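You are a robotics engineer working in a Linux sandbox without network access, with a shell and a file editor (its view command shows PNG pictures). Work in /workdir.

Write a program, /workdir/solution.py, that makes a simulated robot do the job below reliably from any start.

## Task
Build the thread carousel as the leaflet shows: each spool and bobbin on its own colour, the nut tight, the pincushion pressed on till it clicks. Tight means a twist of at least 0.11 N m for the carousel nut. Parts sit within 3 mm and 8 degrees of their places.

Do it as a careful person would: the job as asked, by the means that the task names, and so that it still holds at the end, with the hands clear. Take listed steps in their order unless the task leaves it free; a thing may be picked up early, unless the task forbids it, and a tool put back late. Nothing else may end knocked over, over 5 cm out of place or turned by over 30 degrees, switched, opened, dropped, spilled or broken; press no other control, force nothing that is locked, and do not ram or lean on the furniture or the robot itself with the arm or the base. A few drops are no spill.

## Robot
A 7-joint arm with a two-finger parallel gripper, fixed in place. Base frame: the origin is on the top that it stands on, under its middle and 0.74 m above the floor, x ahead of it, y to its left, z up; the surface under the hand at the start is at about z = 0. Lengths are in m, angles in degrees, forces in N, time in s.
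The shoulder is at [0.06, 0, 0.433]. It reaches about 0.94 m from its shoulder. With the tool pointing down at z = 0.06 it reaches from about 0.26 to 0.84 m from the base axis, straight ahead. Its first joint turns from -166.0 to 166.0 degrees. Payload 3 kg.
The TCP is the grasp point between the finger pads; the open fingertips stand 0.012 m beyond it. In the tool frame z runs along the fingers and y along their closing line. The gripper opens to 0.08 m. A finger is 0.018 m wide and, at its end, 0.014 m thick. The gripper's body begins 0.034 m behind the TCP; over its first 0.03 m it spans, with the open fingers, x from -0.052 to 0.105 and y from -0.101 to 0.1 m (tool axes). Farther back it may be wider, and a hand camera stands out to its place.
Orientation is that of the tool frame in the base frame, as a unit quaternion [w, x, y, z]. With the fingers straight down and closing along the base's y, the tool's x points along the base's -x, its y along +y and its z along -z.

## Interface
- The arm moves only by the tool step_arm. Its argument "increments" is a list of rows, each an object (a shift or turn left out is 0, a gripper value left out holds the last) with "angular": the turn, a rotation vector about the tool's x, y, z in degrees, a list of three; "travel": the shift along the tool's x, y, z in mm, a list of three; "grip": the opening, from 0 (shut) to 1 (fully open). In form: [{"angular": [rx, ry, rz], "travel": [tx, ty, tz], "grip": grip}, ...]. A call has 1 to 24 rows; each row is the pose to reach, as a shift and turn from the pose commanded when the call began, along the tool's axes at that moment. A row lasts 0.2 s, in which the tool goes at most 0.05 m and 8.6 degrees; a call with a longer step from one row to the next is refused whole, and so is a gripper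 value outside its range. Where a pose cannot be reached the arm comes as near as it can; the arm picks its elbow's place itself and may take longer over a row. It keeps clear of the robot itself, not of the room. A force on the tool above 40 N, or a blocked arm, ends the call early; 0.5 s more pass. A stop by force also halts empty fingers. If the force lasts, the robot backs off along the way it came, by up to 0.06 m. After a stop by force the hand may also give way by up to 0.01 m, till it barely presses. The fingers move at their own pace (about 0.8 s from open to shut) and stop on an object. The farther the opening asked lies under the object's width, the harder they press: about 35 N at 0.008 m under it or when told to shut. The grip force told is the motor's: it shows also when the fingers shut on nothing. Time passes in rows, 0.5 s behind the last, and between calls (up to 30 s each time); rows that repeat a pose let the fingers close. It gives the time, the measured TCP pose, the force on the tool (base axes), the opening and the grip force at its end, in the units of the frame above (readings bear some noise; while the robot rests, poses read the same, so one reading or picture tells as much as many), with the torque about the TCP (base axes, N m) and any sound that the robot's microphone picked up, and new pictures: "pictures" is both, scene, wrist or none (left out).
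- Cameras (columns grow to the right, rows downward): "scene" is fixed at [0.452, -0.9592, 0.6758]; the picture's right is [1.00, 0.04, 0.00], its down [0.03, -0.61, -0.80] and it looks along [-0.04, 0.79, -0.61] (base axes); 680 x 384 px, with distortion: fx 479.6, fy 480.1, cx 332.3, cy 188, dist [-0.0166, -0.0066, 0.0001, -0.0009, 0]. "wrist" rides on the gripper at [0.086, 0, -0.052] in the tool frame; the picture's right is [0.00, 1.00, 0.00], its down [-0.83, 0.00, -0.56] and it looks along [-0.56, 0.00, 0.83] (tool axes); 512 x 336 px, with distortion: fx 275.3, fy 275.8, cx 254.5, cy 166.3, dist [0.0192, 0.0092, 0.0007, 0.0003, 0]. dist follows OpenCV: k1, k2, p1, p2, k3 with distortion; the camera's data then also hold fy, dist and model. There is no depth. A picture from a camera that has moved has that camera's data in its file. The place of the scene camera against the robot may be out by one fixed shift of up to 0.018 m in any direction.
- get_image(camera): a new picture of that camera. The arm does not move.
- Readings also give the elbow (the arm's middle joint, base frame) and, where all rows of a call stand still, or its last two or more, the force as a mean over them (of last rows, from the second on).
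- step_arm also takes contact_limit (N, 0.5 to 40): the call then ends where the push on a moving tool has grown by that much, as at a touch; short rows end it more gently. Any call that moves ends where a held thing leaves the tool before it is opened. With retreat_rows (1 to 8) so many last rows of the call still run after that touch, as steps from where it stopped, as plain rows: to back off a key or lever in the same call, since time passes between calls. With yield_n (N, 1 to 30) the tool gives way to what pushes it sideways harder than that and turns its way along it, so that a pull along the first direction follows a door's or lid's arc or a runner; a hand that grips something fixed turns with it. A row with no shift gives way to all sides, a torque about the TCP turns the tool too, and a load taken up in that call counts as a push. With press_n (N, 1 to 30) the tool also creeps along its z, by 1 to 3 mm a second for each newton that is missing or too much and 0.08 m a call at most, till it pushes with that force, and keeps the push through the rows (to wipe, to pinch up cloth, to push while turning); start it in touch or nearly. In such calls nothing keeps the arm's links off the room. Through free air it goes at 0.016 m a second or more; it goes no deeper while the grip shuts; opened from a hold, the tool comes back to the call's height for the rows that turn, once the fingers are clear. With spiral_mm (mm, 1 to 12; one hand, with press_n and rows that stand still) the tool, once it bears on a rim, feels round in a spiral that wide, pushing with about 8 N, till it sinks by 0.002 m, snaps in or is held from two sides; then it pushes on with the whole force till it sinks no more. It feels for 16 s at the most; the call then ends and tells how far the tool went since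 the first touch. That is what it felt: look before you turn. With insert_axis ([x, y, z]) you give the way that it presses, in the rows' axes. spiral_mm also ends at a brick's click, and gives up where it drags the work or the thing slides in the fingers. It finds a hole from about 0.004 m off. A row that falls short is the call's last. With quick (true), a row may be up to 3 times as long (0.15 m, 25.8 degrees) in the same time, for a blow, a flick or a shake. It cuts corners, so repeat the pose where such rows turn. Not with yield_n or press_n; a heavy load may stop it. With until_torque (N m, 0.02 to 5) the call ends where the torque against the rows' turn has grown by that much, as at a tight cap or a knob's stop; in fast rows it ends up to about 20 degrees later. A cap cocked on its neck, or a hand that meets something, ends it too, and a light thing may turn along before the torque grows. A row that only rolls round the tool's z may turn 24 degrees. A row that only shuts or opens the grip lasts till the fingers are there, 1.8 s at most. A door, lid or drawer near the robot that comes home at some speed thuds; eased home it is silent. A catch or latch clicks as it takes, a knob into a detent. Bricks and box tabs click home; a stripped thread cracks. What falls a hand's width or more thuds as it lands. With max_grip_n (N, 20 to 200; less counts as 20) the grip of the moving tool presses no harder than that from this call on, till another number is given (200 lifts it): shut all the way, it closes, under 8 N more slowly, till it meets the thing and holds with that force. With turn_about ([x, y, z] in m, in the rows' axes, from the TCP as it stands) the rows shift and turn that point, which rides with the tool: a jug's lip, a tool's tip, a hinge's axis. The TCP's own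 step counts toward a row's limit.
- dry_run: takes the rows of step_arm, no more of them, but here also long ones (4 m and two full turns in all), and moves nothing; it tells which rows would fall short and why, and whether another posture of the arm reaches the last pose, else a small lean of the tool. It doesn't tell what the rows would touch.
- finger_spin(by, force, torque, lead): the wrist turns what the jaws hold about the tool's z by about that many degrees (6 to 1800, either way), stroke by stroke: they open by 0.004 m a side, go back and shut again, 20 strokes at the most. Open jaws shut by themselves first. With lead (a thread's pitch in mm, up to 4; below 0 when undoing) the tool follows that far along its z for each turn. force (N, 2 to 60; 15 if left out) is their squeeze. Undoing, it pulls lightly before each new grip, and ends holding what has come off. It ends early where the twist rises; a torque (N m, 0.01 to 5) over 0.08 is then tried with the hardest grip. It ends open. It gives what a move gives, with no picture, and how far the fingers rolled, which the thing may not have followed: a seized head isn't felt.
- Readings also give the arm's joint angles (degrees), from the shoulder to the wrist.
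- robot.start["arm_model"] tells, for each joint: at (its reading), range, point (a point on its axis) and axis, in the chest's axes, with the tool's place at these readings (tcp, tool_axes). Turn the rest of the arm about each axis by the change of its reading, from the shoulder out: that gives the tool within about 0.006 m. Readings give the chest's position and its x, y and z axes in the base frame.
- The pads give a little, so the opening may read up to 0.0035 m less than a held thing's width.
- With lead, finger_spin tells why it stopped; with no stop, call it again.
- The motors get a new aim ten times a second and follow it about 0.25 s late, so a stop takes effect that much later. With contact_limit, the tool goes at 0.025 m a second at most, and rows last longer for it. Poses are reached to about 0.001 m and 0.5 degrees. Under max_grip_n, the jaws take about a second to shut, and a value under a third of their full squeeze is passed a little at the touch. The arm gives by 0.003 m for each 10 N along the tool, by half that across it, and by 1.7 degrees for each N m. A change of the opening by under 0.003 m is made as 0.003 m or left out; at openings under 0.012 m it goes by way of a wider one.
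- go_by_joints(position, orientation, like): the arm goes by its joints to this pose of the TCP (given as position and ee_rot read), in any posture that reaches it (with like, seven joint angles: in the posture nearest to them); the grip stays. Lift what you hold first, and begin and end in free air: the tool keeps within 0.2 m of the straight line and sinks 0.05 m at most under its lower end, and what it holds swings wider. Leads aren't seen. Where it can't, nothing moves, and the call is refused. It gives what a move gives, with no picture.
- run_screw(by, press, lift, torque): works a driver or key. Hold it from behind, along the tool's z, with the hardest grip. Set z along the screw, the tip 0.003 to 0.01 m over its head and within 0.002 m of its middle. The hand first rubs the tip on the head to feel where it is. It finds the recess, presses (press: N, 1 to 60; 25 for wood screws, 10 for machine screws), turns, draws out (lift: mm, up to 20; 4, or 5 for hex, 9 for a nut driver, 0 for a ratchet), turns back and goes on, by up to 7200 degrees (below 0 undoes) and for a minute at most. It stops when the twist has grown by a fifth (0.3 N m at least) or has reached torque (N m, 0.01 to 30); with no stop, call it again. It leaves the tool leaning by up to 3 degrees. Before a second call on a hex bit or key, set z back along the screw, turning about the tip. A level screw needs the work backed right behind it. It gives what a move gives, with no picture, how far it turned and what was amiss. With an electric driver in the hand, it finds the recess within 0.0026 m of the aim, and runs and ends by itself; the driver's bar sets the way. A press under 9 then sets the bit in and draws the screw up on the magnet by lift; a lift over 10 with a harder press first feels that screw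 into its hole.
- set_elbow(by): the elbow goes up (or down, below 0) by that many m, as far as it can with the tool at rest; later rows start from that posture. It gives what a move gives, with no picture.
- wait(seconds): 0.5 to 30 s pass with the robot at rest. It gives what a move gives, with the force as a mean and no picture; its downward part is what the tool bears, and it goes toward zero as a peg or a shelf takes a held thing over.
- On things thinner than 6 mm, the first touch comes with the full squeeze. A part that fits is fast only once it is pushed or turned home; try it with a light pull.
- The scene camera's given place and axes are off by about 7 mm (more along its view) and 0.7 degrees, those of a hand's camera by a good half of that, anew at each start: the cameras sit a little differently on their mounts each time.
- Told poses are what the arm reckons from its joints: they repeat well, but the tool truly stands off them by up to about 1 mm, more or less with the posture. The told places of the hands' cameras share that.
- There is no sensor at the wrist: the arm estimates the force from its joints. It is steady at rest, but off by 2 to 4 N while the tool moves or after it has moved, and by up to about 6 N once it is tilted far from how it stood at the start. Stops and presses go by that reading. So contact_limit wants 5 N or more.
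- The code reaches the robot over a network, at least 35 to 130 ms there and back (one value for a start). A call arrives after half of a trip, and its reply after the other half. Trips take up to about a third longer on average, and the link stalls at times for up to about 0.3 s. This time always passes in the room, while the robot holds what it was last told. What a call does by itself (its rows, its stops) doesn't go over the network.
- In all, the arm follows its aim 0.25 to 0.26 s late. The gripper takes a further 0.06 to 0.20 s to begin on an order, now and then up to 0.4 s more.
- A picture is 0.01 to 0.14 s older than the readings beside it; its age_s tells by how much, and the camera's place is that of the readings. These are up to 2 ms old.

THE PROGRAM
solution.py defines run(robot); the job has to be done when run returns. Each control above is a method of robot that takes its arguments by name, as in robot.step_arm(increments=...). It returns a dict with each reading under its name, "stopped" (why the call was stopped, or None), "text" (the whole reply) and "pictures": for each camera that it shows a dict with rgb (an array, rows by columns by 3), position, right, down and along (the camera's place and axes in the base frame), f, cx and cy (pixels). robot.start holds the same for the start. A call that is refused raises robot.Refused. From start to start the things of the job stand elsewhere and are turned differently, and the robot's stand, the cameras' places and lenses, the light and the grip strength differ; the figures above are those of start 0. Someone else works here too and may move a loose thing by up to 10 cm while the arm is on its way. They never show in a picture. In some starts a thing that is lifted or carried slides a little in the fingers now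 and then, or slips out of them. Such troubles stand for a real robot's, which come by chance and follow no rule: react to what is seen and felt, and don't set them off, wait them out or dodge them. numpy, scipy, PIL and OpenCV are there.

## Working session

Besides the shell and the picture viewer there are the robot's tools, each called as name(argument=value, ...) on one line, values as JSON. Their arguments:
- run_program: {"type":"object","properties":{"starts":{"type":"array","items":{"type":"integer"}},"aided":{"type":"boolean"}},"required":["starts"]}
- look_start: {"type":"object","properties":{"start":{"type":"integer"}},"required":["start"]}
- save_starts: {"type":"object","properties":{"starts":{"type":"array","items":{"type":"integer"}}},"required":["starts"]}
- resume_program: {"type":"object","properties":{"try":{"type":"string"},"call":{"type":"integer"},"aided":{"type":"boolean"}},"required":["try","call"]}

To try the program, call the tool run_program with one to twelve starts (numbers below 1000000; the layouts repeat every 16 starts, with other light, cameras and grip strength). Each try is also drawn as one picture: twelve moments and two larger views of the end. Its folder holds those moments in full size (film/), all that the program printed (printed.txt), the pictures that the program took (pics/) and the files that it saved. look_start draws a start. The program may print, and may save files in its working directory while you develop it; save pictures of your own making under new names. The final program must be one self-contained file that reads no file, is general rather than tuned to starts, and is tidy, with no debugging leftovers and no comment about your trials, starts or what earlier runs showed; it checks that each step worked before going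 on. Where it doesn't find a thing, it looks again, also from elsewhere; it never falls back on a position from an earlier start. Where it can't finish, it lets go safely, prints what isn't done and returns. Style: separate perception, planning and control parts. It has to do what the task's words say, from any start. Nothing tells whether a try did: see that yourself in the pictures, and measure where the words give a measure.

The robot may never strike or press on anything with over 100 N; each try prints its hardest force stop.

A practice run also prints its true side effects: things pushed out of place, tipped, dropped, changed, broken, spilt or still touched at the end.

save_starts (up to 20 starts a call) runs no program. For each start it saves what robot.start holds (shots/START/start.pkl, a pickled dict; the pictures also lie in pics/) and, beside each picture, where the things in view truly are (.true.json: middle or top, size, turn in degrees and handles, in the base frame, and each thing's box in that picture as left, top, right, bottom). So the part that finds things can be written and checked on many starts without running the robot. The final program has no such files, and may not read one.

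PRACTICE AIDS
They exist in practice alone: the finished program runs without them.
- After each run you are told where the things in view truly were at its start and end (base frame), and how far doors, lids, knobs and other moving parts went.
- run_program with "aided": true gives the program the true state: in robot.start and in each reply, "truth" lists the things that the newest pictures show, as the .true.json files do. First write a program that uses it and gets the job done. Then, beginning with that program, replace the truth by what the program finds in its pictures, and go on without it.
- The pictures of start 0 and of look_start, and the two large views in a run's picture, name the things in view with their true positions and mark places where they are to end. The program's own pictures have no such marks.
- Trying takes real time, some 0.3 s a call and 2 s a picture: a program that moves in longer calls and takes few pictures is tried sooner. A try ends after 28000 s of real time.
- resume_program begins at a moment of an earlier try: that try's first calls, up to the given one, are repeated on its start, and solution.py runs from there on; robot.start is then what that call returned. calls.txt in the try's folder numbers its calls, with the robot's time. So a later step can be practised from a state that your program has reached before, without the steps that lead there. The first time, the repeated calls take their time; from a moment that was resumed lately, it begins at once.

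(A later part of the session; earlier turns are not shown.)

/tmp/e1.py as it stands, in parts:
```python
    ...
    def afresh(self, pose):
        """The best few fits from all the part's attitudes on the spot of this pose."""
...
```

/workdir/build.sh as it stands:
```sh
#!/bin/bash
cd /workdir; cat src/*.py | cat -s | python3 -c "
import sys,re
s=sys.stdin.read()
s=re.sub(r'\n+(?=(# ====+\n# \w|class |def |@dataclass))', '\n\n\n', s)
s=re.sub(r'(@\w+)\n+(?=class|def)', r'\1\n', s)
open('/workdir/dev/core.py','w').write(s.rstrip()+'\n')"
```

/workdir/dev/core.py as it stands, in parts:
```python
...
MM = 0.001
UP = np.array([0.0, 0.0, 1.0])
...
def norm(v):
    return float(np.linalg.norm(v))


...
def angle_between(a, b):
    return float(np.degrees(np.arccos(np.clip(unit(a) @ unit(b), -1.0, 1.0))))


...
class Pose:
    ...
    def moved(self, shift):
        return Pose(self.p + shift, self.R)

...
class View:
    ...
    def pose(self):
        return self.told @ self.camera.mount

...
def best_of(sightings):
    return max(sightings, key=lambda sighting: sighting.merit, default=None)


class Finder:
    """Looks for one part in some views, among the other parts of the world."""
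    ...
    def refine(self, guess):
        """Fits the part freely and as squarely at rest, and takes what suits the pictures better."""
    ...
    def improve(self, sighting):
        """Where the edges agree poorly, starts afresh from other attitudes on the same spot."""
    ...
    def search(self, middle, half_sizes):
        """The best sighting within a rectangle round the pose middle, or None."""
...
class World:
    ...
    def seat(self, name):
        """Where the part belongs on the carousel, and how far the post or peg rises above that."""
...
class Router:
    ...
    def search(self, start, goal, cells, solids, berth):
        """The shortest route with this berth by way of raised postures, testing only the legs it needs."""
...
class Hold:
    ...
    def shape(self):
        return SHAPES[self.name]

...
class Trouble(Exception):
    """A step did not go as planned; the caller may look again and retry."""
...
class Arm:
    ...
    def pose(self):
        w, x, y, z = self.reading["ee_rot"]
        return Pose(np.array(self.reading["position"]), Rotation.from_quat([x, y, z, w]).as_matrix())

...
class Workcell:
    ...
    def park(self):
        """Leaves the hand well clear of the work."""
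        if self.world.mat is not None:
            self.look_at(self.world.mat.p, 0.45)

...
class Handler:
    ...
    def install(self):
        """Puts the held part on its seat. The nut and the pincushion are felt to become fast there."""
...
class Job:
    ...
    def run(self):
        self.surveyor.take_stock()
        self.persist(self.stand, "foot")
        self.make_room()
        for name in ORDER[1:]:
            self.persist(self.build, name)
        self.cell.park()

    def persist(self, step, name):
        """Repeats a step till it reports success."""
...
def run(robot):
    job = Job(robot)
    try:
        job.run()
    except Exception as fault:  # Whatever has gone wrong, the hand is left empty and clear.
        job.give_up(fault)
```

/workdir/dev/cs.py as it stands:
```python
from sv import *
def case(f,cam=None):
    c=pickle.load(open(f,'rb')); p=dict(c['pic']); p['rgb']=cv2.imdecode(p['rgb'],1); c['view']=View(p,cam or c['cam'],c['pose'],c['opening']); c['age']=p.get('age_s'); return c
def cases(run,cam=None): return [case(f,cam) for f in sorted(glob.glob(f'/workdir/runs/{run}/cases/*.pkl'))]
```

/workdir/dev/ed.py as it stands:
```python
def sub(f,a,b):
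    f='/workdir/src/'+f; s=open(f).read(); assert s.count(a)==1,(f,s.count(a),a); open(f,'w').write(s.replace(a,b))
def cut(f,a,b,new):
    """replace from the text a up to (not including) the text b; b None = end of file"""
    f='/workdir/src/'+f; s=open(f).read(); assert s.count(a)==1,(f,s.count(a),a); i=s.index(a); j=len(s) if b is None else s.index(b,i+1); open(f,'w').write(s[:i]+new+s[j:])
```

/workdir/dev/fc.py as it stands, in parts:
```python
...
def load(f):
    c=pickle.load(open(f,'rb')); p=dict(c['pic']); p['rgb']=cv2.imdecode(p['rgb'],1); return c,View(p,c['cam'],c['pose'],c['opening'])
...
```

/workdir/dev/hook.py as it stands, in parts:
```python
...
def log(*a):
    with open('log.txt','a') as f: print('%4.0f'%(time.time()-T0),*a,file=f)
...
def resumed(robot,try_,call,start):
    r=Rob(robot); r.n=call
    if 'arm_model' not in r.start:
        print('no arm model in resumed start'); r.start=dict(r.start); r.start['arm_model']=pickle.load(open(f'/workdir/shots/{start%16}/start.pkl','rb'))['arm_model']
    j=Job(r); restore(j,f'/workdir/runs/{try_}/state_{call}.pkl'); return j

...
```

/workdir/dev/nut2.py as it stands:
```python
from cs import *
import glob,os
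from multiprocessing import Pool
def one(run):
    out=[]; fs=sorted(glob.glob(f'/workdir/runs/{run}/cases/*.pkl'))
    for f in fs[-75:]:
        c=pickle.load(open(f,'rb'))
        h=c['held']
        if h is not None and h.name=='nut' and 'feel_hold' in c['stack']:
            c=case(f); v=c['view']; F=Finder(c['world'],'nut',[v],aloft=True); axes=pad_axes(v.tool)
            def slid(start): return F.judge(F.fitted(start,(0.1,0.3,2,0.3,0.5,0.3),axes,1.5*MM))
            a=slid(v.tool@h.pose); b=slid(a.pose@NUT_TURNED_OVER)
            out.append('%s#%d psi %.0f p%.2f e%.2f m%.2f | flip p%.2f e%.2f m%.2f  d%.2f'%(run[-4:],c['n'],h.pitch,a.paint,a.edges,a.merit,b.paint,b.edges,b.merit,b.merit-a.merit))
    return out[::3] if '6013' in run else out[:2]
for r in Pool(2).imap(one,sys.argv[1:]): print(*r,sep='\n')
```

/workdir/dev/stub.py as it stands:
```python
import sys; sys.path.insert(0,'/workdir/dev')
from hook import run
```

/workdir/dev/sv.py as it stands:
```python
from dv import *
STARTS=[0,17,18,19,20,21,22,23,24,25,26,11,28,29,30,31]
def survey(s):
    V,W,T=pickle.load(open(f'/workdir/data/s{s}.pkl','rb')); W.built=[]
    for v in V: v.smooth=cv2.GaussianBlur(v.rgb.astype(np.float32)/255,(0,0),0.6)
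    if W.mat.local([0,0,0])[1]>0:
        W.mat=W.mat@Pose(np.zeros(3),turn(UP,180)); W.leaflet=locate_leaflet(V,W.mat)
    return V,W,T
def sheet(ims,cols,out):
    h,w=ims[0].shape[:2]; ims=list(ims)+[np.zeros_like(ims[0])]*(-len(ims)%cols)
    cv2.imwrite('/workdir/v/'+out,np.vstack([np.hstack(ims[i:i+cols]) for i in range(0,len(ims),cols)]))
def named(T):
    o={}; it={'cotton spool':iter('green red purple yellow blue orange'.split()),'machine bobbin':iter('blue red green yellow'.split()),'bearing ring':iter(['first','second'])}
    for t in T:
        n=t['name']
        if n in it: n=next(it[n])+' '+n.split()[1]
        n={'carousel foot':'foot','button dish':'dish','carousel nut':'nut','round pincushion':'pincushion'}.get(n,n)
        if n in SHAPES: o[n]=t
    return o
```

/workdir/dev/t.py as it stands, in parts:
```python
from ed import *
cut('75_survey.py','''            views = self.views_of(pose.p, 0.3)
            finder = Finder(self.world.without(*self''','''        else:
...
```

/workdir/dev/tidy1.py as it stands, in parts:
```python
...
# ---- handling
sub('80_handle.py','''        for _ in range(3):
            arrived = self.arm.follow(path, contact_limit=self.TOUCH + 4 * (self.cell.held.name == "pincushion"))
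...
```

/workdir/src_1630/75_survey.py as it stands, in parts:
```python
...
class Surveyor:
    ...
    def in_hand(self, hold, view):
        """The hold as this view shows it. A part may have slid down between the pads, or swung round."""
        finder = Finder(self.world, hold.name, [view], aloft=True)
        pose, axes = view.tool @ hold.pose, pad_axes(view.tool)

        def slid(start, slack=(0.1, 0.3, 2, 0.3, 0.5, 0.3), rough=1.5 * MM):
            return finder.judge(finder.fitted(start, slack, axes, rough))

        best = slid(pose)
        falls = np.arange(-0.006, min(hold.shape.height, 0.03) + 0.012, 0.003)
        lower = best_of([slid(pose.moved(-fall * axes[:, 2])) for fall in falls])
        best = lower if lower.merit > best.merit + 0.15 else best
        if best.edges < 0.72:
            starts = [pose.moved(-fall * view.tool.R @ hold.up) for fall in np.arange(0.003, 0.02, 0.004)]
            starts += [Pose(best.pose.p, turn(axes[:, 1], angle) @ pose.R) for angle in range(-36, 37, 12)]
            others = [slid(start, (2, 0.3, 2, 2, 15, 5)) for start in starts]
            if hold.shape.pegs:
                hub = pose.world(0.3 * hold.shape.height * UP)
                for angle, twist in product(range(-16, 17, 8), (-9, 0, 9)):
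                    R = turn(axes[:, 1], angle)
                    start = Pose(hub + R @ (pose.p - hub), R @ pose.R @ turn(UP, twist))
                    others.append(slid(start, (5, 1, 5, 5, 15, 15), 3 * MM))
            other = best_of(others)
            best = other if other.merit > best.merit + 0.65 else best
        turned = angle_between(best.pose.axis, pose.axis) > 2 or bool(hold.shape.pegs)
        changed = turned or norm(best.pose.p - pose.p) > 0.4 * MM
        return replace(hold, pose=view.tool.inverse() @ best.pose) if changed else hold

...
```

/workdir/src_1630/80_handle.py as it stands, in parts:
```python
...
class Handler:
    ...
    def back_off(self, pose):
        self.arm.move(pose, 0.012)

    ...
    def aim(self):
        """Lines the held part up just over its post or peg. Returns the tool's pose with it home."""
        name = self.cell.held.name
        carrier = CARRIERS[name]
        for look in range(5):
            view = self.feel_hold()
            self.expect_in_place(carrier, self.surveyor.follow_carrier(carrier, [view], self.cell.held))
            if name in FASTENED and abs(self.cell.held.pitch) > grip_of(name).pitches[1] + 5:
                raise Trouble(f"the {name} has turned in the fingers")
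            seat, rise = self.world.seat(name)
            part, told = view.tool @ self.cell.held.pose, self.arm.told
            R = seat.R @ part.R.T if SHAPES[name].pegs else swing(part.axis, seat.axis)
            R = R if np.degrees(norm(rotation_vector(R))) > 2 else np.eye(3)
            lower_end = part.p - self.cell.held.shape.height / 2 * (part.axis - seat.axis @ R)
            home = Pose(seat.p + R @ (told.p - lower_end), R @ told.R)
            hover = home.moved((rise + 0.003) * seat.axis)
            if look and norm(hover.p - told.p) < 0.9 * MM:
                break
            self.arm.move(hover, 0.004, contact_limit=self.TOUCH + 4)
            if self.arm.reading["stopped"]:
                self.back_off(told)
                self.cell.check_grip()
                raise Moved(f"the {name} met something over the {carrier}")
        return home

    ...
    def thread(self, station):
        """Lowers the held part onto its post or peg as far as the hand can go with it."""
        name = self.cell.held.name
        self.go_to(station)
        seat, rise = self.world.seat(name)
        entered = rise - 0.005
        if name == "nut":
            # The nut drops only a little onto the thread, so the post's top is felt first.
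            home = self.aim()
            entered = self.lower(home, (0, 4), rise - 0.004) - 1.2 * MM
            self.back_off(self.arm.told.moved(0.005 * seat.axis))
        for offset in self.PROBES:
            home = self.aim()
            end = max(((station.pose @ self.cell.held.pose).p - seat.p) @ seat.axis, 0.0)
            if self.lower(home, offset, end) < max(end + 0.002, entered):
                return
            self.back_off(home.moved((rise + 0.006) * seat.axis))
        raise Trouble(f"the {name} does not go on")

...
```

```bash
cd /workdir/dev; cat ed.py; PYTHONPATH=. python /tmp/e1.py; cd ..; ./build.sh; cd dev; export OMP_NUM_THREADS=1 OPENBLAS_NUM_THREADS=1; time python nut2.py $(ls ../runs | grep -E '^(046|047|050)_')
```

```text
def sub(f,a,b):
    f='/workdir/src/'+f; s=open(f).read(); assert s.count(a)==1,(f,s.count(a),a); open(f,'w').write(s.replace(a,b))
def cut(f,a,b,new):
    """replace from the text a up to (not including) the text b; b None = end of file"""
    f='/workdir/src/'+f; s=open(f).read(); assert s.count(a)==1,(f,s.count(a),a); i=s.index(a); j=len(s) if b is None else s.index(b,i+1); open(f,'w').write(s[:i]+new+s[j:])
5003#580 psi -0 p0.58 e0.55 m1.90 | flip p0.56 e0.33 m1.33  d-0.57
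5003#582 psi -0 p0.58 e0.47 m1.70 | flip p0.56 e0.30 m1.27  d-0.43
5007#530 psi 1 p0.93 e0.56 m2.22 | flip p0.97 e0.38 m1.82  d-0.40
5007#532 psi 1 p0.93 e0.50 m2.08 | flip p0.96 e0.33 m1.69  d-0.39
5010#545 psi 108 p0.87 e0.53 m2.02 | flip p0.80 e0.46 m1.75  d-0.27
5010#565 psi 62 p0.81 e0.54 m2.03 | flip p0.87 e0.34 m1.58  d-0.45
5019#592 psi -0 p0.62 e0.60 m2.08 | flip p0.57 e0.36 m1.42  d-0.65
5019#594 psi -0 p0.61 e0.56 m1.96 | flip p0.56 e0.36 m1.41  d-0.55
6000#526 psi 0 p0.62 e0.62 m2.12 | flip p0.55 e0.33 m1.33  d-0.79
6000#528 psi 0 p0.63 e0.57 m2.01 | flip p0.60 e0.31 m1.32  d-0.68
6001#515 psi -28 p0.74 e0.60 m2.10 | flip p0.55 e0.38 m1.42  d-0.68
6001#536 psi 0 p0.77 e0.60 m2.20 | flip p0.76 e0.37 m1.61  d-0.59
6002#525 psi 124 p0.78 e0.62 m2.16 | flip p0.69 e0.48 m1.74  d-0.43
6002#546 psi -45 p0.52 e0.62 m1.96 | flip p0.48 e0.40 m1.39  d-0.57
6003#486 psi -0 p0.83 e0.64 m2.35 | flip p0.86 e0.42 m1.83  d-0.52
6003#488 psi -0 p0.82 e0.59 m2.22 | flip p0.83 e0.39 m1.73  d-0.49
6004#540 psi 0 p0.94 e0.63 m2.41 | flip p0.89 e0.37 m1.72  d-0.69
6004#542 psi 0 p0.94 e0.60 m2.32 | flip p0.94 e0.38 m1.79  d-0.53
6005#499 psi 0 p0.86 e0.62 m2.31 | flip p0.92 e0.38 m1.78  d-0.53
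6005#501 psi 0 p0.88 e0.55 m2.17 | flip p0.90 e0.34 m1.65  d-0.52
6006#517 psi -0 p0.66 e0.52 m1.90 | flip p0.68 e0.31 m1.37  d-0.53
6006#519 psi -0 p0.64 e0.44 m1.68 | flip p0.67 e0.27 m1.26  d-0.43
6007#500 psi -0 p0.83 e0.58 m2.19 | flip p0.84 e0.35 m1.63  d-0.56
6007#502 psi -0 p0.81 e0.62 m2.28 | flip p0.83 e0.36 m1.64  d-0.63

6009#599 psi 0 p0.85 e0.59 m2.20 | flip p0.79 e0.36 m1.60  d-0.60
6009#601 psi 0 p0.84 e0.60 m2.23 | flip p0.80 e0.39 m1.69  d-0.54
6010#546 psi 70 p0.27 e0.13 m0.56 | flip p0.34 e0.18 m0.73  d0.18
6010#566 psi 0 p0.89 e0.62 m2.34 | flip p0.84 e0.35 m1.63  d-0.70

6008#537 psi 36 p0.88 e0.57 m2.21 | flip p0.89 e0.42 m1.85  d-0.37
6008#557 psi -0 p0.71 e0.60 m2.14 | flip p0.70 e0.40 m1.63  d-0.50
6011#559 psi 0 p0.94 e0.61 m2.37 | flip p0.90 e0.35 m1.68  d-0.69
6011#561 psi 0 p0.93 e0.58 m2.27 | flip p0.92 e0.35 m1.68  d-0.59
6012#534 psi -0 p0.66 e0.49 m1.83 | flip p0.67 e0.35 m1.47  d-0.35
6012#536 psi -0 p0.66 e0.48 m1.81 | flip p0.70 e0.33 m1.44  d-0.37
6013#547 psi 1 p0.78 e0.39 m1.67 | flip p0.89 e0.54 m2.16  d0.49
6013#553 psi 1 p0.77 e0.37 m1.61 | flip p0.89 e0.54 m2.16  d0.55
6013#561 psi 1 p0.77 e0.38 m1.63 | flip p0.88 e0.56 m2.20  d0.56
6013#597 psi 0 p0.76 e0.36 m1.59 | flip p0.87 e0.36 m1.68  d0.09
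6013#603 psi 0 p0.43 e0.22 m0.93 | flip p0.51 e0.22 m1.00  d0.08
6013#640 psi 2 p0.78 e0.36 m1.60 | flip p0.91 e0.39 m1.80  d0.19
6013#646 psi 2 p0.82 e0.35 m1.62 | flip p0.94 e0.47 m2.02  d0.41
6013#654 psi 2 p0.79 e0.40 m1.70 | flip p0.92 e0.47 m1.99  d0.29
6013#660 psi 2 p0.76 e0.39 m1.67 | flip p0.90 e0.46 m1.97  d0.31
6013#735 psi -4 p0.69 e0.59 m2.10 | flip p0.70 e0.35 m1.50  d-0.60
6014#509 psi -20 p0.71 e0.59 m2.00 | flip p0.46 e0.38 m1.34  d-0.67
6014#529 psi 0 p0.87 e0.57 m2.16 | flip p0.81 e0.35 m1.57  d-0.59
6015#534 psi 2 p0.93 e0.55 m2.19 | flip p0.94 e0.41 m1.85  d-0.34
6015#536 psi 2 p0.94 e0.53 m2.14 | flip p0.96 e0.37 m1.77  d-0.37
real	0m3.870s
user	0m5.851s
sys	0m0.403s
```

```bash
cd /workdir; python - <<'EOF'
import glob,re,numpy as np
v=[]
for f in glob.glob('runs/04[6-9]_*/log.txt')+glob.glob('runs/050_*/log.txt'):
    for l in open(f):
        m=re.search(r'told \[([^\]]*)\]',l)
        if m:
            x=np.array(m.group(1).split(),float); v.append((np.linalg.norm(x),f,l.strip()[:150]))
v.sort(reverse=True); print(len(v)); 
for a in [x for x in v if '6013' not in x[1]][:12]: print(a)
import collections
g=[]
for f in glob.glob('runs/*/log.txt'):
    for l in open(f):
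        m=re.search(r'lower \(0, 4\) end (\S+) got (\S+) rise (\S+)',l)
        if m: g.append((float(m.group(2)),f[5:18]))
g.sort(); print(g[:6],g[-12:],len(g))
EOF
grep -A22 "== nut" runs/047_start6010/log.txt | cut -c1-170 | head -30
```

```text
873
(np.float64(7.82368199762746), 'runs/047_start6011/log.txt', '996  in hand [ 0.3  0.6 -9. ] told [ 0.8 -3.6 -6.9] d [ 0.1  0.  -5. ] psi -0.7 y -0.1 p-0.73 e0.38 s0.9 o27.5 err - #378')
(np.float64(6.966347680097513), 'runs/047_start6011/log.txt', '978  in hand [0.1 0.6 0.1] told [ 2.  -2.2 -6.3] d [ 0.   0.2 -3.5] psi -0.7 y -0.1 p0.02 e0.60 s1.2 o27.9 err - #374')
(np.float64(6.7245817713817715), 'runs/047_start6011/log.txt', '988  in hand [ 0.2  0.5 -3.9] told [ 0.9 -2.9 -6. ] d [ 0.  -0.1 -4.1] psi -0.7 y -0.1 p-0.46 e0.42 s1.1 o27.5 err - #376')
(np.float64(4.854894437575342), 'runs/047_start6011/log.txt', '968  in hand [0.1 0.4 3.6] told [ 1.5 -0.4 -4.6] d [ 0.   0.  -2.6] psi -0.7 y -0.0 p0.48 e0.57 s1.3 o28.1 err - #372')
(np.float64(4.442971978304612), 'runs/047_start6011/log.txt', '557  in hand [2.6 0.4 5.7] told [-0.1  2.3 -3.8] d [0. 0. 0.] psi -45.4 y -0.1 p0.00 e0.00 s0.0 o27.3 err - #226')
(np.float64(4.281354925721529), 'runs/047_start6011/log.txt', '542  in hand [2.6 0.4 5.7] told [ 0.1  2.6 -3.4] d [0. 0. 0.] psi -45.4 y -0.1 p0.00 e0.00 s0.0 o27.3 err - #224')
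(np.float64(3.2908965343808667), 'runs/047_start6011/log.txt', '524  in hand [2.6 0.4 5.7] told [ 0.5  2.3 -2.3] d [0. 0. 0.] psi -45.4 y -0.1 p0.00 e0.00 s0.0 o27.3 err - #222')
(np.float64(2.2693611435820435), 'runs/047_start6011/log.txt', '1027  in hand [ 0.3  0.7 26.1] told [0.5 2.1 0.7] d [0. 0. 0.] psi -0.7 y -0.0 p-0.23 e0.19 s1.8 o27.3 err - #384')
(np.float64(2.193171219946131), 'runs/047_start6011/log.txt', '1034  in hand [ 0.3  0.7 26.1] told [0.6 2.1 0.2] d [0. 0. 0.] psi -0.7 y -0.0 p-0.25 e0.18 s1.8 o27.3 err - #386')
(np.float64(2.085665361461421), 'runs/047_start6011/log.txt', '1012  in hand [ 0.3  0.7 26.1] told [-0.7  0.5 -1.9] d [-0.   0.1 35.1] psi -0.7 y -0.0 p-0.24 e0.21 s1.6 o27.3 err - #382')
(np.float64(1.972308292331602), 'runs/047_start6011/log.txt', '594  in hand [2.6 0.4 5.7] told [-0.8  1.7 -0.6] d [0. 0. 0.] psi -45.4 y -0.1 p0.00 e0.00 s0.0 o27.3 err - #231')
(np.float64(1.8814887722226779), 'runs/047_start6011/log.txt', '579  in hand [2.6 0.4 5.7] told [-0.4  1.3 -1.3] d [0. 0. 0.] psi -45.4 y -0.1 p0.00 e0.00 s0.0 o27.3 err - #229')
[(11.2, '021_start38/l'), (11.3, '044_start4000'), (11.5, '021_start33/l'), (11.5, '021_start45/l'), (11.5, '028_start1071'), (11.5, '031_start2007')] [(12.6, '028_start1033'), (12.6, '037_start2014'), (12.6, '044_start4004'), (12.7, '028_start1054'), (12.9, '028_start1092'), (12.9, '037_start2004'), (13.1, '050_start6013'), (13.1, '050_start6015'), (13.2, '047_start6001'), (23.5, '050_start6013'), (27.0, '050_start6013'), (28.2, '050_start6013')] 57
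 976 == nut #527
 981  inspect nut [136.6 374.2  23.1] tilt 90 err -
 981 == aside nut #532
 983  pick psi 70  c3.9(y98 p-20 r8 o43)
 985  confirm [-0.5 -0.   0. ] - #536
 994  in hand [ 5.7  0.2 11.5] told [ 0.2 -0.4 -0.1] d [1.7 0.1 7.1] psi 63.9 y 0.4 p0.77 e0.64 s1.6 o28.1 err - #546
 998  let go at [263.2 317.2  24.8] F [0.8, 0.1, 1.1] #547
1000 == nut #549
1003  inspect nut [265.6 319.7  23. ] tilt 0 err -
1005  pick psi -0  c0.0(y-121 p0 r0 o43)
1007  confirm [ 0.  -0.2  0.1] - #557
1012  thread c0.2(y29 p0 r-0 o37) #561
1017  in hand [0.2 0.1 3. ] told [ 0.1  0.  -0. ] d [0. 0. 0.] psi 0.2 y -0.0 p0.89 e0.60 s1.7 o29.2 err - #566
1017  carrier True p0.98 e0.82 s1.1 yaw -89.3 err -
1019  in hand [0.2 0.1 3. ] told [ 0.5 -0.4  0.4] d [0. 0. 0.] psi 0.2 y -0.0 p0.89 e0.60 s1.7 o29.2 err - #568
1019  carrier True p0.84 e0.87 s1.2 yaw -89.3 err -
1022  lower (0, 4) end 7.2 got 11.7 rise 11.2 STOP #569
1024  in hand [0.2 0.1 3. ] told [-0.1  0.3 -0. ] d [0. 0. 0.] psi 0.2 y -0.0 p0.88 e0.59 s1.7 o29.2 err - #571
1025  carrier True p0.97 e0.83 s1.1 yaw -89.3 err -
1027  in hand [0.2 0.1 3. ] told [-0.1 -0.1 -0.1] d [0. 0. 0.] psi 0.2 y -0.0 p0.88 e0.58 s1.7 o29.2 err - #573
1027  carrier True p0.91 e0.85 s1.1 yaw -89.3 err -
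1031  lower (0, 0) end 0.0 got 9.2 rise 11.2 STOP #574
1058  spin (180, 1.25, 0.18) False rolled 180.0 [459.3 252.1 177.2] F [0.2, -0.6, 0.9] #575
1151  spin (900, 1.25, 0.18) False rolled 900.0 [459.5 252.4 174. ] F [0.1, 0.1, 0.6] #577
1265  spin (900, 1.25, 0.18) False rolled 900.0 [459.  251.9 171.1] F [-0.5, 0.0, 0.8] #579
1314    #581 finger_spin stopped: the twist at the wrist rose to the torque asked for heard: None F [-1.2, 0.3, 1.0] 
1314  spin (600, 1.25, 0.18) True rolled 169.0 [459.9 252.6 170.2] F [-1.2, 0.3, 1.0] #581
1335    #583 finger_spin stopped: the twist at the wrist rose to the torque asked for heard: None F [-1.0, 0.7, 1.5] 
1335  spin (30, 1.25, 0.18) True rolled 1.0 [459.9 252.4 169.9] F [-1.0, 0.7, 1.5] #583
1336 == pincushion #584
```

```bash
cd /workdir/dev; cat > /tmp/e2.py <<'EOF'
from ed import *
sub('75_survey.py','''        turned = angle_between(best.pose.axis, pose.axis) > 2 or bool(hold.shape.pegs)
''','''        if hold.name == "nut":
            other = slid(best.pose @ NUT_TURNED_OVER)
            best = other if other.merit > best.merit + 0.15 else best
        turned = angle_between(best.pose.axis, pose.axis) > 2 or bool(hold.shape.pegs)
''')
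sub('80_handle.py','''            if self.arm.reading["stopped"]:
                self.back_off(told)
''','''            if self.arm.reading["stopped"] or norm(self.arm.pose.p - self.arm.told.p) > 2.5 * MM:
                self.back_off(told)
''')
sub('80_handle.py','''            self.back_off(self.arm.told.moved(0.005 * seat.axis))
        for offset''','''            self.back_off(self.arm.told.moved(0.005 * seat.axis))
            if entered > rise + 0.004:
                raise Trouble("the nut meets the post too soon")
        for offset''')
EOF
PYTHONPATH=. python /tmp/e2.py; cd ..; ./build.sh; cd dev; export OMP_NUM_THREADS=1 OPENBLAS_NUM_THREADS=1
cat > nut3.py <<'EOF'
from cs import *
import glob,os
from multiprocessing import Pool
def one(run):
    out=[]; fs=sorted(glob.glob(f'/workdir/runs/{run}/cases/*.pkl'))
    for k,f in enumerate(fs):
        if k<len(fs)-75: continue
        c=pickle.load(open(f,'rb'))
        if 'pick' in c['stack'] and 'look' in c['stack'] and 'nut' in c['world'].parts and norm(c['pose'].p-c['world'].parts['nut'].p)<.06:
            V=[case(g) for g in fs[k-2:k]]; W=c['world']; F=Finder(W,'nut',[v['view'] for v in V]); p=W.parts['nut']
            a=F.improve(F.refine(p)); b=F.improve(F.refine(p@NUT_TURNED_OVER))
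            out.append('%s#%d was %.0f -> %.0f e%.2f | from flipped -> %.0f e%.2f'%(run[-4:],c['n'],angle_between(p.axis,UP),angle_between(a.pose.axis,UP),a.edges,angle_between(b.pose.axis,UP),b.edges))
    return out
for r in Pool(2).imap(one,sys.argv[1:]): print(*r,sep='\n')
EOF
time python nut3.py $(ls ../runs | grep -E '^(046|047|050)_')
```

```text
5003#570 was 0 -> 0 e0.67 | from flipped -> 0 e0.67
5007#522 was 9 -> 9 e0.66 | from flipped -> 10 e0.66
5010#537 was 90 -> 90 e0.73 | from flipped -> 90 e0.72
5010#556 was 90 -> 90 e0.74 | from flipped -> 90 e0.74
5010#576 was 0 -> 0 e0.72 | from flipped -> 0 e0.72
5019#582 was 0 -> 0 e0.59 | from flipped -> 0 e0.58
6000#517 was 0 -> 0 e0.68 | from flipped -> 0 e0.68
6001#506 was 0 -> 0 e0.66 | from flipped -> 0 e0.66
6001#527 was 0 -> 0 e0.65 | from flipped -> 0 e0.64
6002#516 was 90 -> 90 e0.72 | from flipped -> 90 e0.72
6002#537 was 90 -> 90 e0.72 | from flipped -> 90 e0.72
6002#557 was 0 -> 0 e0.73 | from flipped -> 0 e0.73
6003#477 was 0 -> 0 e0.73 | from flipped -> 0 e0.73
6004#531 was 0 -> 0 e0.74 | from flipped -> 0 e0.74
6005#490 was 0 -> 0 e0.71 | from flipped -> 0 e0.71
6006#509 was 0 -> 0 e0.70 | from flipped -> 0 e0.70
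6007#491 was 0 -> 0 e0.74 | from flipped -> 0 e0.74

6009#590 was 0 -> 0 e0.77 | from flipped -> 0 e0.77
6010#536 was 90 -> 90 e0.67 | from flipped -> 90 e0.67
6010#557 was 0 -> 0 e0.62 | from flipped -> 0 e0.61

6008#528 was 0 -> 0 e0.70 | from flipped -> 0 e0.70
6008#548 was 0 -> 0 e0.69 | from flipped -> 0 e0.69
6011#550 was 0 -> 0 e0.75 | from flipped -> 0 e0.75
6012#526 was 0 -> 0 e0.66 | from flipped -> 0 e0.66
6013#586 was 12 -> 180 e0.63 | from flipped -> 180 e0.63
6013#631 was 10 -> 180 e0.65 | from flipped -> 180 e0.66
6013#721 was 39 -> 39 e0.70 | from flipped -> 51 e0.51
6014#499 was 0 -> 0 e0.72 | from flipped -> 0 e0.73
6014#520 was 0 -> 0 e0.64 | from flipped -> 0 e0.64
6015#525 was 8 -> 8 e0.75 | from flipped -> 8 e0.75
real	0m22.539s
user	0m43.717s
sys	0m0.205s
```

```bash
cd /workdir/dev; export OMP_NUM_THREADS=1 OPENBLAS_NUM_THREADS=1
cat > nut4.py <<'EOF'
from cs import *
import glob,os
run='050_start6013'
fs=sorted(glob.glob(f'/workdir/runs/{run}/cases/*.pkl'))
def S(a): return '%.0f e%.2f m%.2f'%(angle_between(a.pose.axis,UP),a.edges,a.merit)
for k,f in enumerate(fs):
    if k<len(fs)-110: continue
    c=pickle.load(open(f,'rb'))
    if 'pick' in c['stack'] and 'look' in c['stack'] and 'nut' in c['world'].parts and norm(c['pose'].p-c['world'].parts['nut'].p)<.06:
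        V=[case(g) for g in fs[k-2:k]]; W=c['world']; F=Finder(W,'nut',[v['view'] for v in V]); p=W.parts['nut']
        for st in (p,p@NUT_TURNED_OVER):
            a=F.refine(st); b=best_of([a,F.refine(a.pose@NUT_TURNED_OVER)]); c2=best_of([b]+F.afresh(b.pose)); d=F.improve(a)
            print(c['n'],'start %.0f'%angle_between(st.axis,UP),'| refine',S(a),'| flip',S(b),'| afresh',S(c2),'| improve',S(d))
EOF
python nut4.py
```

```text
503 start 134 | refine 134 e0.68 m2.71 | flip 134 e0.68 m2.71 | afresh 134 e0.68 m2.71 | improve 134 e0.68 m2.71
503 start 46 | refine 48 e0.54 m2.23 | flip 134 e0.68 m2.72 | afresh 134 e0.68 m2.72 | improve 138 e0.62 m2.53
524 start 47 | refine 46 e0.61 m2.47 | flip 136 e0.70 m2.82 | afresh 136 e0.70 m2.83 | improve 136 e0.70 m2.82
524 start 133 | refine 136 e0.70 m2.81 | flip 136 e0.70 m2.81 | afresh 136 e0.70 m2.83 | improve 136 e0.70 m2.83
586 start 12 | refine 12 e0.56 m2.28 | flip 180 e0.63 m2.74 | afresh 180 e0.63 m2.74 | improve 180 e0.63 m2.73
586 start 168 | refine 180 e0.63 m2.73 | flip 180 e0.63 m2.73 | afresh 180 e0.63 m2.73 | improve 180 e0.63 m2.73
631 start 10 | refine 9 e0.57 m2.31 | flip 180 e0.66 m2.82 | afresh 180 e0.66 m2.82 | improve 180 e0.65 m2.81
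631 start 170 | refine 180 e0.65 m2.81 | flip 180 e0.65 m2.81 | afresh 180 e0.66 m2.81 | improve 180 e0.66 m2.81
721 start 39 | refine 39 e0.70 m2.70 | flip 39 e0.70 m2.70 | afresh 39 e0.70 m2.70 | improve 39 e0.70 m2.70
721 start 141 | refine 141 e0.49 m2.07 | flip 39 e0.70 m2.70 | afresh 39 e0.70 m2.70 | improve 51 e0.51 m2.13
```

```bash
cd /workdir/dev; cat > /tmp/e3.py <<'EOF'
from ed import *
cut('35_find.py','''        if sighting.edges <= 0.72:
''','''    def afresh(self''','''        sighting = self.either_way_up(sighting)
        if sighting.edges > 0.72:
            return sighting
        return self.either_way_up(best_of([sighting] + self.afresh(sighting.pose)))

    def either_way_up(self, sighting):
        if self.name != "nut":
            return sighting
        return best_of([sighting, self.refine(sighting.pose @ NUT_TURNED_OVER)])

''')
EOF
PYTHONPATH=. python /tmp/e3.py; cd ..; ./build.sh; cd dev; export OMP_NUM_THREADS=1 OPENBLAS_NUM_THREADS=1; python nut4.py | sed 's/|.*|/|/'; cd ..; ls runs/050_start6013 | grep state | tail -12
cat > solution.py <<'EOF'
import sys; sys.path.insert(0,'/workdir/dev')
from hook import *
def run(robot):
    j=resumed(robot,'050_start6013',578,6013)
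    j.persist(j.build,'nut'); j.persist(j.build,'pincushion'); j.cell.park()
EOF
```

```text
503 start 134 | improve 134 e0.68 m2.71
503 start 46 | improve 134 e0.68 m2.72
524 start 47 | improve 136 e0.70 m2.83
524 start 133 | improve 136 e0.70 m2.83
586 start 12 | improve 180 e0.63 m2.74
586 start 168 | improve 180 e0.63 m2.73
631 start 10 | improve 180 e0.66 m2.82
631 start 170 | improve 180 e0.66 m2.81
721 start 39 | improve 39 e0.70 m2.70
721 start 141 | improve 39 e0.70 m2.70
state_590.pkl
state_623.pkl
state_635.pkl
state_663.pkl
state_67.pkl
state_725.pkl
state_748.pkl
state_752.pkl
state_768.pkl
state_780.pkl
state_84.pkl
state_99.pkl
```

resume_program(try="050_start6013", call=578)

```text
start 6013: the program ran to its end; ended at 1499 s after 126 calls; force stops 1, the hardest at 40 N; side effects: none; picture: runs/051_start6013/film.png
truly, at the start (base frame, m): carousel foot middle [0.51, 0.203, 0.085], turned 0.0 degrees; bearing ring middle [0.338, 0.084, 0.012], turned -164.0 degrees; bearing ring middle [0.497, 0.088, 0.012], turned -66.0 degrees; large tier middle [0.68, 0.268, 0.039], turned 0.0 degrees; cotton spool middle [0.437, 0.058, 0.021], turned -105.0 degrees; cotton spool middle [0.222, 0.11, 0.029], turned -103.0 degrees; cotton spool middle [0.573, 0.103, 0.029], turned -43.0 degrees; cotton spool middle [0.396, 0.169, 0.029], turned 111.0 degrees; cotton spool middle [0.325, 0.259, 0.029], turned 0.0 degrees; cotton spool middle [0.237, 0.307, 0.029], turned -122.0 degrees; small tier middle [0.405, 0.308, 0.026], turned 0.0 degrees; machine bobbin middle [0.673, 0.39, 0.01], turned -174.0 degrees; machine bobbin middle [0.769, 0.06, 0.006], turned -147.0 degrees; machine bobbin middle [0.565, 0.349, 0.014], turned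 -147.0 degrees; machine bobbin middle [0.73, 0.089, 0.014], turned -13.0 degrees; button dish middle [0.525, 0.323, 0.014], turned 0.0 degrees
truly, at the end (base frame, m): large tier middle [0.51, 0.203, 0.063], turned 0.0 degrees; cotton spool middle [0.51, 0.258, 0.061], turned -95.0 degrees; cotton spool middle [0.511, 0.148, 0.061], turned -173.0 degrees; cotton spool middle [0.463, 0.175, 0.061], turned 7.0 degrees; cotton spool middle [0.558, 0.231, 0.061], turned 130.0 degrees; cotton spool middle [0.462, 0.23, 0.061], turned 1.0 degrees; cotton spool middle [0.558, 0.176, 0.061], turned 39.0 degrees; small tier middle [0.511, 0.203, 0.12], turned 2.0 degrees; machine bobbin middle [0.475, 0.201, 0.116], turned 46.0 degrees; machine bobbin middle [0.512, 0.166, 0.116], turned 25.0 degrees; machine bobbin middle [0.509, 0.239, 0.116], turned -94.0 degrees; machine bobbin middle [0.547, 0.204, 0.116], turned -110.0 degrees; button dish middle [0.511, 0.203, 0.144], turned -90.0 degrees; carousel nut middle [0.51, 0.203, 0.166], turned -53.0 degrees; round pincushion middle [0.51, 0.203, 0.191], turned 124.0 degrees; carousel project board middle [0.51, 0.223, 0.013], turned 0.0 degrees
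```

```bash
cd /workdir; cut -c1-170 runs/051_start6013/log.txt | grep -v carrier | head -70
```

```text
 487 == nut #578
 491  inspect nut [350.9 291.8  23. ] tilt 180 err -
 491 == aside nut #582
 493  pick psi -125  c9.3(y154 p55 r0 o43)
 496  confirm [-0.6  0.5  0. ] - #587
 503    REFUSED after #592 from [74.1, 27.8, -11.8, 140.7, -80.1, 50.5, -15.5] [0.3571, 0.3029, 0.13] to [  46.8   32.5   -0.   132.    -8.5   39.2 -185.5] [0.354 0.299 0
 508  in hand [-5.2 -0.5  6.8] told [-0.2 -0.1  0. ] d [0. 0. 0.] psi -125.2 y 0.1 p0.79 e0.46 s1.4 o28.8 err - #596
 511  let go at [349.8 292.7  24.1] F [-0.9, 0.7, 0.0] #597
 513 == nut #599
 518  inspect nut [351.5 295.3  23.1] tilt 90 err -
 518 == aside nut #603
 520  pick psi 80  c4.4(y59 p-10 r-9 o43)
 523  confirm [0.2 0.2 0.1] - #607
 536  in hand [-4.  -0.4  5.5] told [-0.2 -0.3 -0.1] d [0. 0. 0.] psi 80.3 y -0.0 p0.64 e0.53 s1.8 o28.4 err - #616
 539  let go at [329.7 262.9  25.7] F [-0.3, 0.9, 0.7] #617
 541 == nut #619
 545  inspect nut [327.8 268.5  23. ] tilt 0 err -
 546  pick psi -0  c0.0(y171 p0 r0 o43)
 549  confirm [-0.5  0.3  0.1] - #627
 558  thread c0.2(y-68 p0 r-0 o37) #631
 566  in hand [-0.7 -0.4  3.1] told [ 0.1  0.  -0.4] d [0. 0. 0.] psi 0.1 y -0.0 p0.79 e0.52 s1.8 o28.8 err - #636
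 569  in hand [-0.7 -0.4  3.1] told [ 0.1 -0.4  0.1] d [0. 0. 0.] psi 0.1 y -0.0 p0.78 e0.50 s1.8 o28.8 err - #638
 572  lower (0, 4) end 7.2 got 12.3 rise 11.2 STOP #639
 574  in hand [-0.7 -0.4  3.1] told [-0.2  0.1  0.2] d [0. 0. 0.] psi 0.1 y -0.0 p0.75 e0.50 s1.8 o28.8 err - #641
 577  in hand [-0.7 -0.4  3.1] told [0.1 0.5 0. ] d [0. 0. 0.] psi 0.1 y -0.0 p0.78 e0.50 s1.8 o28.8 err - #643
 580  lower (0, 0) end 0.0 got 9.1 rise 11.2 STOP #644
 603  spin (180, 1.25, 0.18) False rolled 180.0 [510.3 202.7 177.6] F [0.2, 1.0, 0.5] #645
 676  spin (900, 1.25, 0.18) False rolled 900.0 [510.3 202.6 174.2] F [0.8, -0.5, 0.7] #647
 756  spin (900, 1.25, 0.18) False rolled 900.0 [510.7 202.1 170.7] F [-0.3, 0.9, 0.3] #649
 790    #651 finger_spin stopped: the twist at the wrist rose to the torque asked for heard: None F [0.6, 1.3, 0.0] 
 790  spin (600, 1.25, 0.18) True rolled 157.0 [510.7 202.3 169.6] F [0.6, 1.3, 0.0] #651
 808    #653 finger_spin stopped: the twist at the wrist rose to the torque asked for heard: None F [-0.1, 1.2, 0.0] 
 808  spin (30, 1.25, 0.18) True rolled 0.0 [510.8 202.2 170.2] F [-0.1, 1.2, 0.0] #653
 808 == pincushion #654
 812  inspect pincushion [827.6 309.5  28.2] tilt 0 err -
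 812 == aside pincushion #658
 813  pick psi 20  c0.4(y-156 p20 r0 o63)
 815  confirm [-0.5  0.1  0.1] - #662
 826  in hand [-1.1 -0.4  6.5] told [-0.4 -0.3  0.2] d [0. 0. 0.] psi 20.3 y -0.0 p0.74 e0.58 s1.7 o49.0 err - #671
 828  let go at [340.  282.7  28.7] F [0.0, 0.3, 0.3] #672
 831 == pincushion #674
 834  inspect pincushion [339.7 282.7  28.2] tilt 0 err -
 835  pick psi -0  c0.0(y180 p0 r0 o63)
 838  confirm [-0.4  0.3  0.2] - #682
 845  thread c0.0(y4 p0 r-0 o57) #686
 849  in hand [ 0.4 -0.5  7. ] told [-0.   0.  -0.3] d [0. 0. 0.] psi 0.3 y -0.0 p0.92 e0.53 s1.7 o49.2 err - #691
 852  in hand [ 0.4 -0.5  7. ] told [-0.6  0.2 -0.2] d [0. 0. 0.] psi 0.3 y -0.0 p0.92 e0.55 s1.7 o49.2 err - #693
 857  lower (0, 0) end 0.0 got 2.2 rise 10.5  #694
 857  press [511.1 202.2 200.1]
 871    #698 step_arm stopped:  heard: snap F [-8.3, -3.0, 21.6] 
 876  pressed None True [511.  202.5 199. ] F [-0.4, 0.5, -0.4] #699
 876  let go at [510.6 202.  192. ] F [-0.4, 0.5, -0.4] #699
```

```bash
cd /workdir; cat > solution.py <<'EOF'
import sys; sys.path.insert(0,'/workdir/dev')
from hook import *
def run(robot):
    j=resumed(robot,'050_start6013',590,6013)
    try: j.handler.install()
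    except Trouble as t:
        log('!!',t); j.carousel_moved|=isinstance(t,Moved)
    j.persist(j.build,'nut'); j.cell.park()
EOF
```

```text
(no output)
```

resume_program(try="050_start6013", call=590)

```text
start 6013: the program ran to its end; ended at 1455 s after 101 calls; force stops 0; side effects: none; picture: runs/052_start6013/film.png
truly, at the start (base frame, m): carousel foot middle [0.51, 0.203, 0.085], turned 0.0 degrees; bearing ring middle [0.338, 0.084, 0.012], turned -164.0 degrees; bearing ring middle [0.497, 0.088, 0.012], turned -66.0 degrees; large tier middle [0.68, 0.268, 0.039], turned 0.0 degrees; cotton spool middle [0.437, 0.058, 0.021], turned -105.0 degrees; cotton spool middle [0.222, 0.11, 0.029], turned -103.0 degrees; cotton spool middle [0.573, 0.103, 0.029], turned -43.0 degrees; cotton spool middle [0.396, 0.169, 0.029], turned 111.0 degrees; cotton spool middle [0.325, 0.259, 0.029], turned 0.0 degrees; cotton spool middle [0.237, 0.307, 0.029], turned -122.0 degrees; small tier middle [0.405, 0.308, 0.026], turned 0.0 degrees; machine bobbin middle [0.673, 0.39, 0.01], turned -174.0 degrees; machine bobbin middle [0.769, 0.06, 0.006], turned -147.0 degrees; machine bobbin middle [0.565, 0.349, 0.014], turned -147.0 degrees; machine bobbin middle [0.73, 0.089, 0.014], turned -13.0 degrees; button dish middle [0.525, 0.323, 0.014], turned 0.0 degrees
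truly, at the end (base frame, m): large tier middle [0.51, 0.203, 0.063], turned 0.0 degrees; cotton spool middle [0.51, 0.258, 0.061], turned -95.0 degrees; cotton spool middle [0.51, 0.147, 0.061], turned -173.0 degrees; cotton spool middle [0.463, 0.175, 0.061], turned 7.0 degrees; cotton spool middle [0.557, 0.23, 0.061], turned 130.0 degrees; cotton spool middle [0.462, 0.23, 0.061], turned 1.0 degrees; cotton spool middle [0.557, 0.176, 0.061], turned 39.0 degrees; small tier middle [0.51, 0.203, 0.12], turned 2.0 degrees; machine bobbin middle [0.474, 0.201, 0.116], turned 46.0 degrees; machine bobbin middle [0.512, 0.166, 0.116], turned 25.0 degrees; machine bobbin middle [0.509, 0.238, 0.116], turned -94.0 degrees; machine bobbin middle [0.546, 0.204, 0.116], turned -110.0 degrees; button dish middle [0.51, 0.203, 0.144], turned -90.0 degrees; carousel nut middle [0.51, 0.203, 0.166], turned 157.0 degrees; round pincushion middle [0.827, 0.31, 0.028], turned 83.0 degrees; carousel project board middle [0.51, 0.223, 0.013], turned 0.0 degrees
```

```bash
cd /workdir; cut -c1-170 runs/052_start6013/log.txt | grep -v carrier | head -40
```

```text
   8  thread c0.1(y18 p0 r-0 o37) #590
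  11  in hand [ 0.2 -0.   4.5] told [-0.2  0.  -0.5] d [0. 0. 0.] psi 0.1 y -0.0 p0.77 e0.34 s1.8 o29.2 err - #595
  18 !! the nut met something over the foot
  23  in hand [ 0.2 -0.   4.5] told [-0.5  0.3 -0.4] d [0. 0. 0.] psi 0.1 y -0.0 p0.78 e0.36 s1.8 o29.2 err - #604
  27  let go at [349.9 293.2  29.7] F [-0.6, 0.4, 0.4] #605
  35 == nut #611
  39  inspect nut [351.7 295.3  23.1] tilt 180 err -
  39 == aside nut #615
  41  pick psi -125  c9.3(y155 p55 r0 o43)
  44  confirm [-0.8  0.5 -0.1] - #621
  51    REFUSED after #626 from [75.3, 28.1, -13.1, 140.5, -80.9, 49.6, -16.0] [0.3582, 0.3057, 0.1292] to [  46.8   32.5   -0.   132.1   -8.5   39.2 -185.5] [0.354 0.299
  56  in hand [-4.9 -0.5  6.7] told [0.2 0.1 0. ] d [0. 0. 0.] psi -125.4 y 0.1 p0.83 e0.48 s1.4 o29.0 err - #630
  59  let go at [349.7 293.1  24.4] F [-0.9, 0.9, 0.8] #631
  61 == nut #633
  65  inspect nut [349.9 296.4  23.1] tilt 90 err -
  65 == aside nut #637
  67  pick psi 79  c4.9(y72 p-10 r-9 o43)
  69  confirm [0.  0.5 0.1] - #641
  80  in hand [-9.  -0.3  7.6] told [-0.   0.3 -0.8] d [-4.2 -0.3  2.4] psi 78.5 y -0.1 p0.74 e0.42 s1.8 o28.6 err - #650
  83  let go at [330.2 263.   22.8] F [1.0, 0.1, 1.4] #651
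  85 == nut #653
  89  inspect nut [327.7 267.7  23. ] tilt 0 err -
  90  pick psi 0  c0.0(y172 p0 r0 o43)
  93  confirm [-0.6  0.4  0.1] - #661
  98  thread c0.3(y-156 p-0 r0 o37) #665
 102  in hand [-0.7 -0.3  2.7] told [-0.1  0.  -0.1] d [0. 0. 0.] psi -0.1 y -0.0 p0.69 e0.55 s1.8 o28.8 err - #670
 105  in hand [-0.7 -0.3  2.7] told [ 0.3 -0.3  0. ] d [0. 0. 0.] psi -0.1 y -0.0 p0.73 e0.56 s1.8 o28.8 err - #672
 107  lower (0, 4) end 7.2 got 12.4 rise 11.2 STOP #673
 110  in hand [-0.7 -0.3  2.7] told [-0.1 -0.   0.3] d [0. 0. 0.] psi -0.1 y -0.0 p0.70 e0.55 s1.8 o28.8 err - #675
 112  in hand [-0.7 -0.3  2.7] told [-0.2  0.  -0. ] d [0. 0. 0.] psi -0.1 y -0.0 p0.72 e0.56 s1.8 o28.8 err - #677
 117  lower (0, 0) end 0.0 got 9.1 rise 11.2 STOP #678
 136  spin (180, 1.25, 0.18) False rolled 180.0 [510.  202.8 177.1] F [0.3, 0.5, 0.1] #679
 230  spin (900, 1.25, 0.18) False rolled 900.0 [510.2 202.7 173.7] F [0.8, 0.7, 0.0] #681
 321  spin (900, 1.25, 0.18) False rolled 900.0 [510.1 202.6 169.6] F [0.7, 1.5, 0.5] #683
 361    #685 finger_spin stopped: the twist at the wrist rose to the torque asked for heard: None F [0.5, 0.5, 0.2] 
 361  spin (600, 1.25, 0.18) True rolled 170.0 [510.6 202.7 170. ] F [0.5, 0.5, 0.2] #685
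 379    #687 finger_spin stopped: the twist at the wrist rose to the torque asked for heard: None F [-0.3, 1.8, -0.1] 
 379  spin (30, 1.25, 0.18) True rolled 1.0 [510.4 202.5 169.6] F [-0.3, 1.8, -0.1] #687
```

```bash
cd /workdir; rm -rf src_1740; cp -r src src_1740; cp dev/stub.py solution.py; df -h /workdir | tail -1
```

```text
/dev/vda        252G  7.9G   74G  10% /
```

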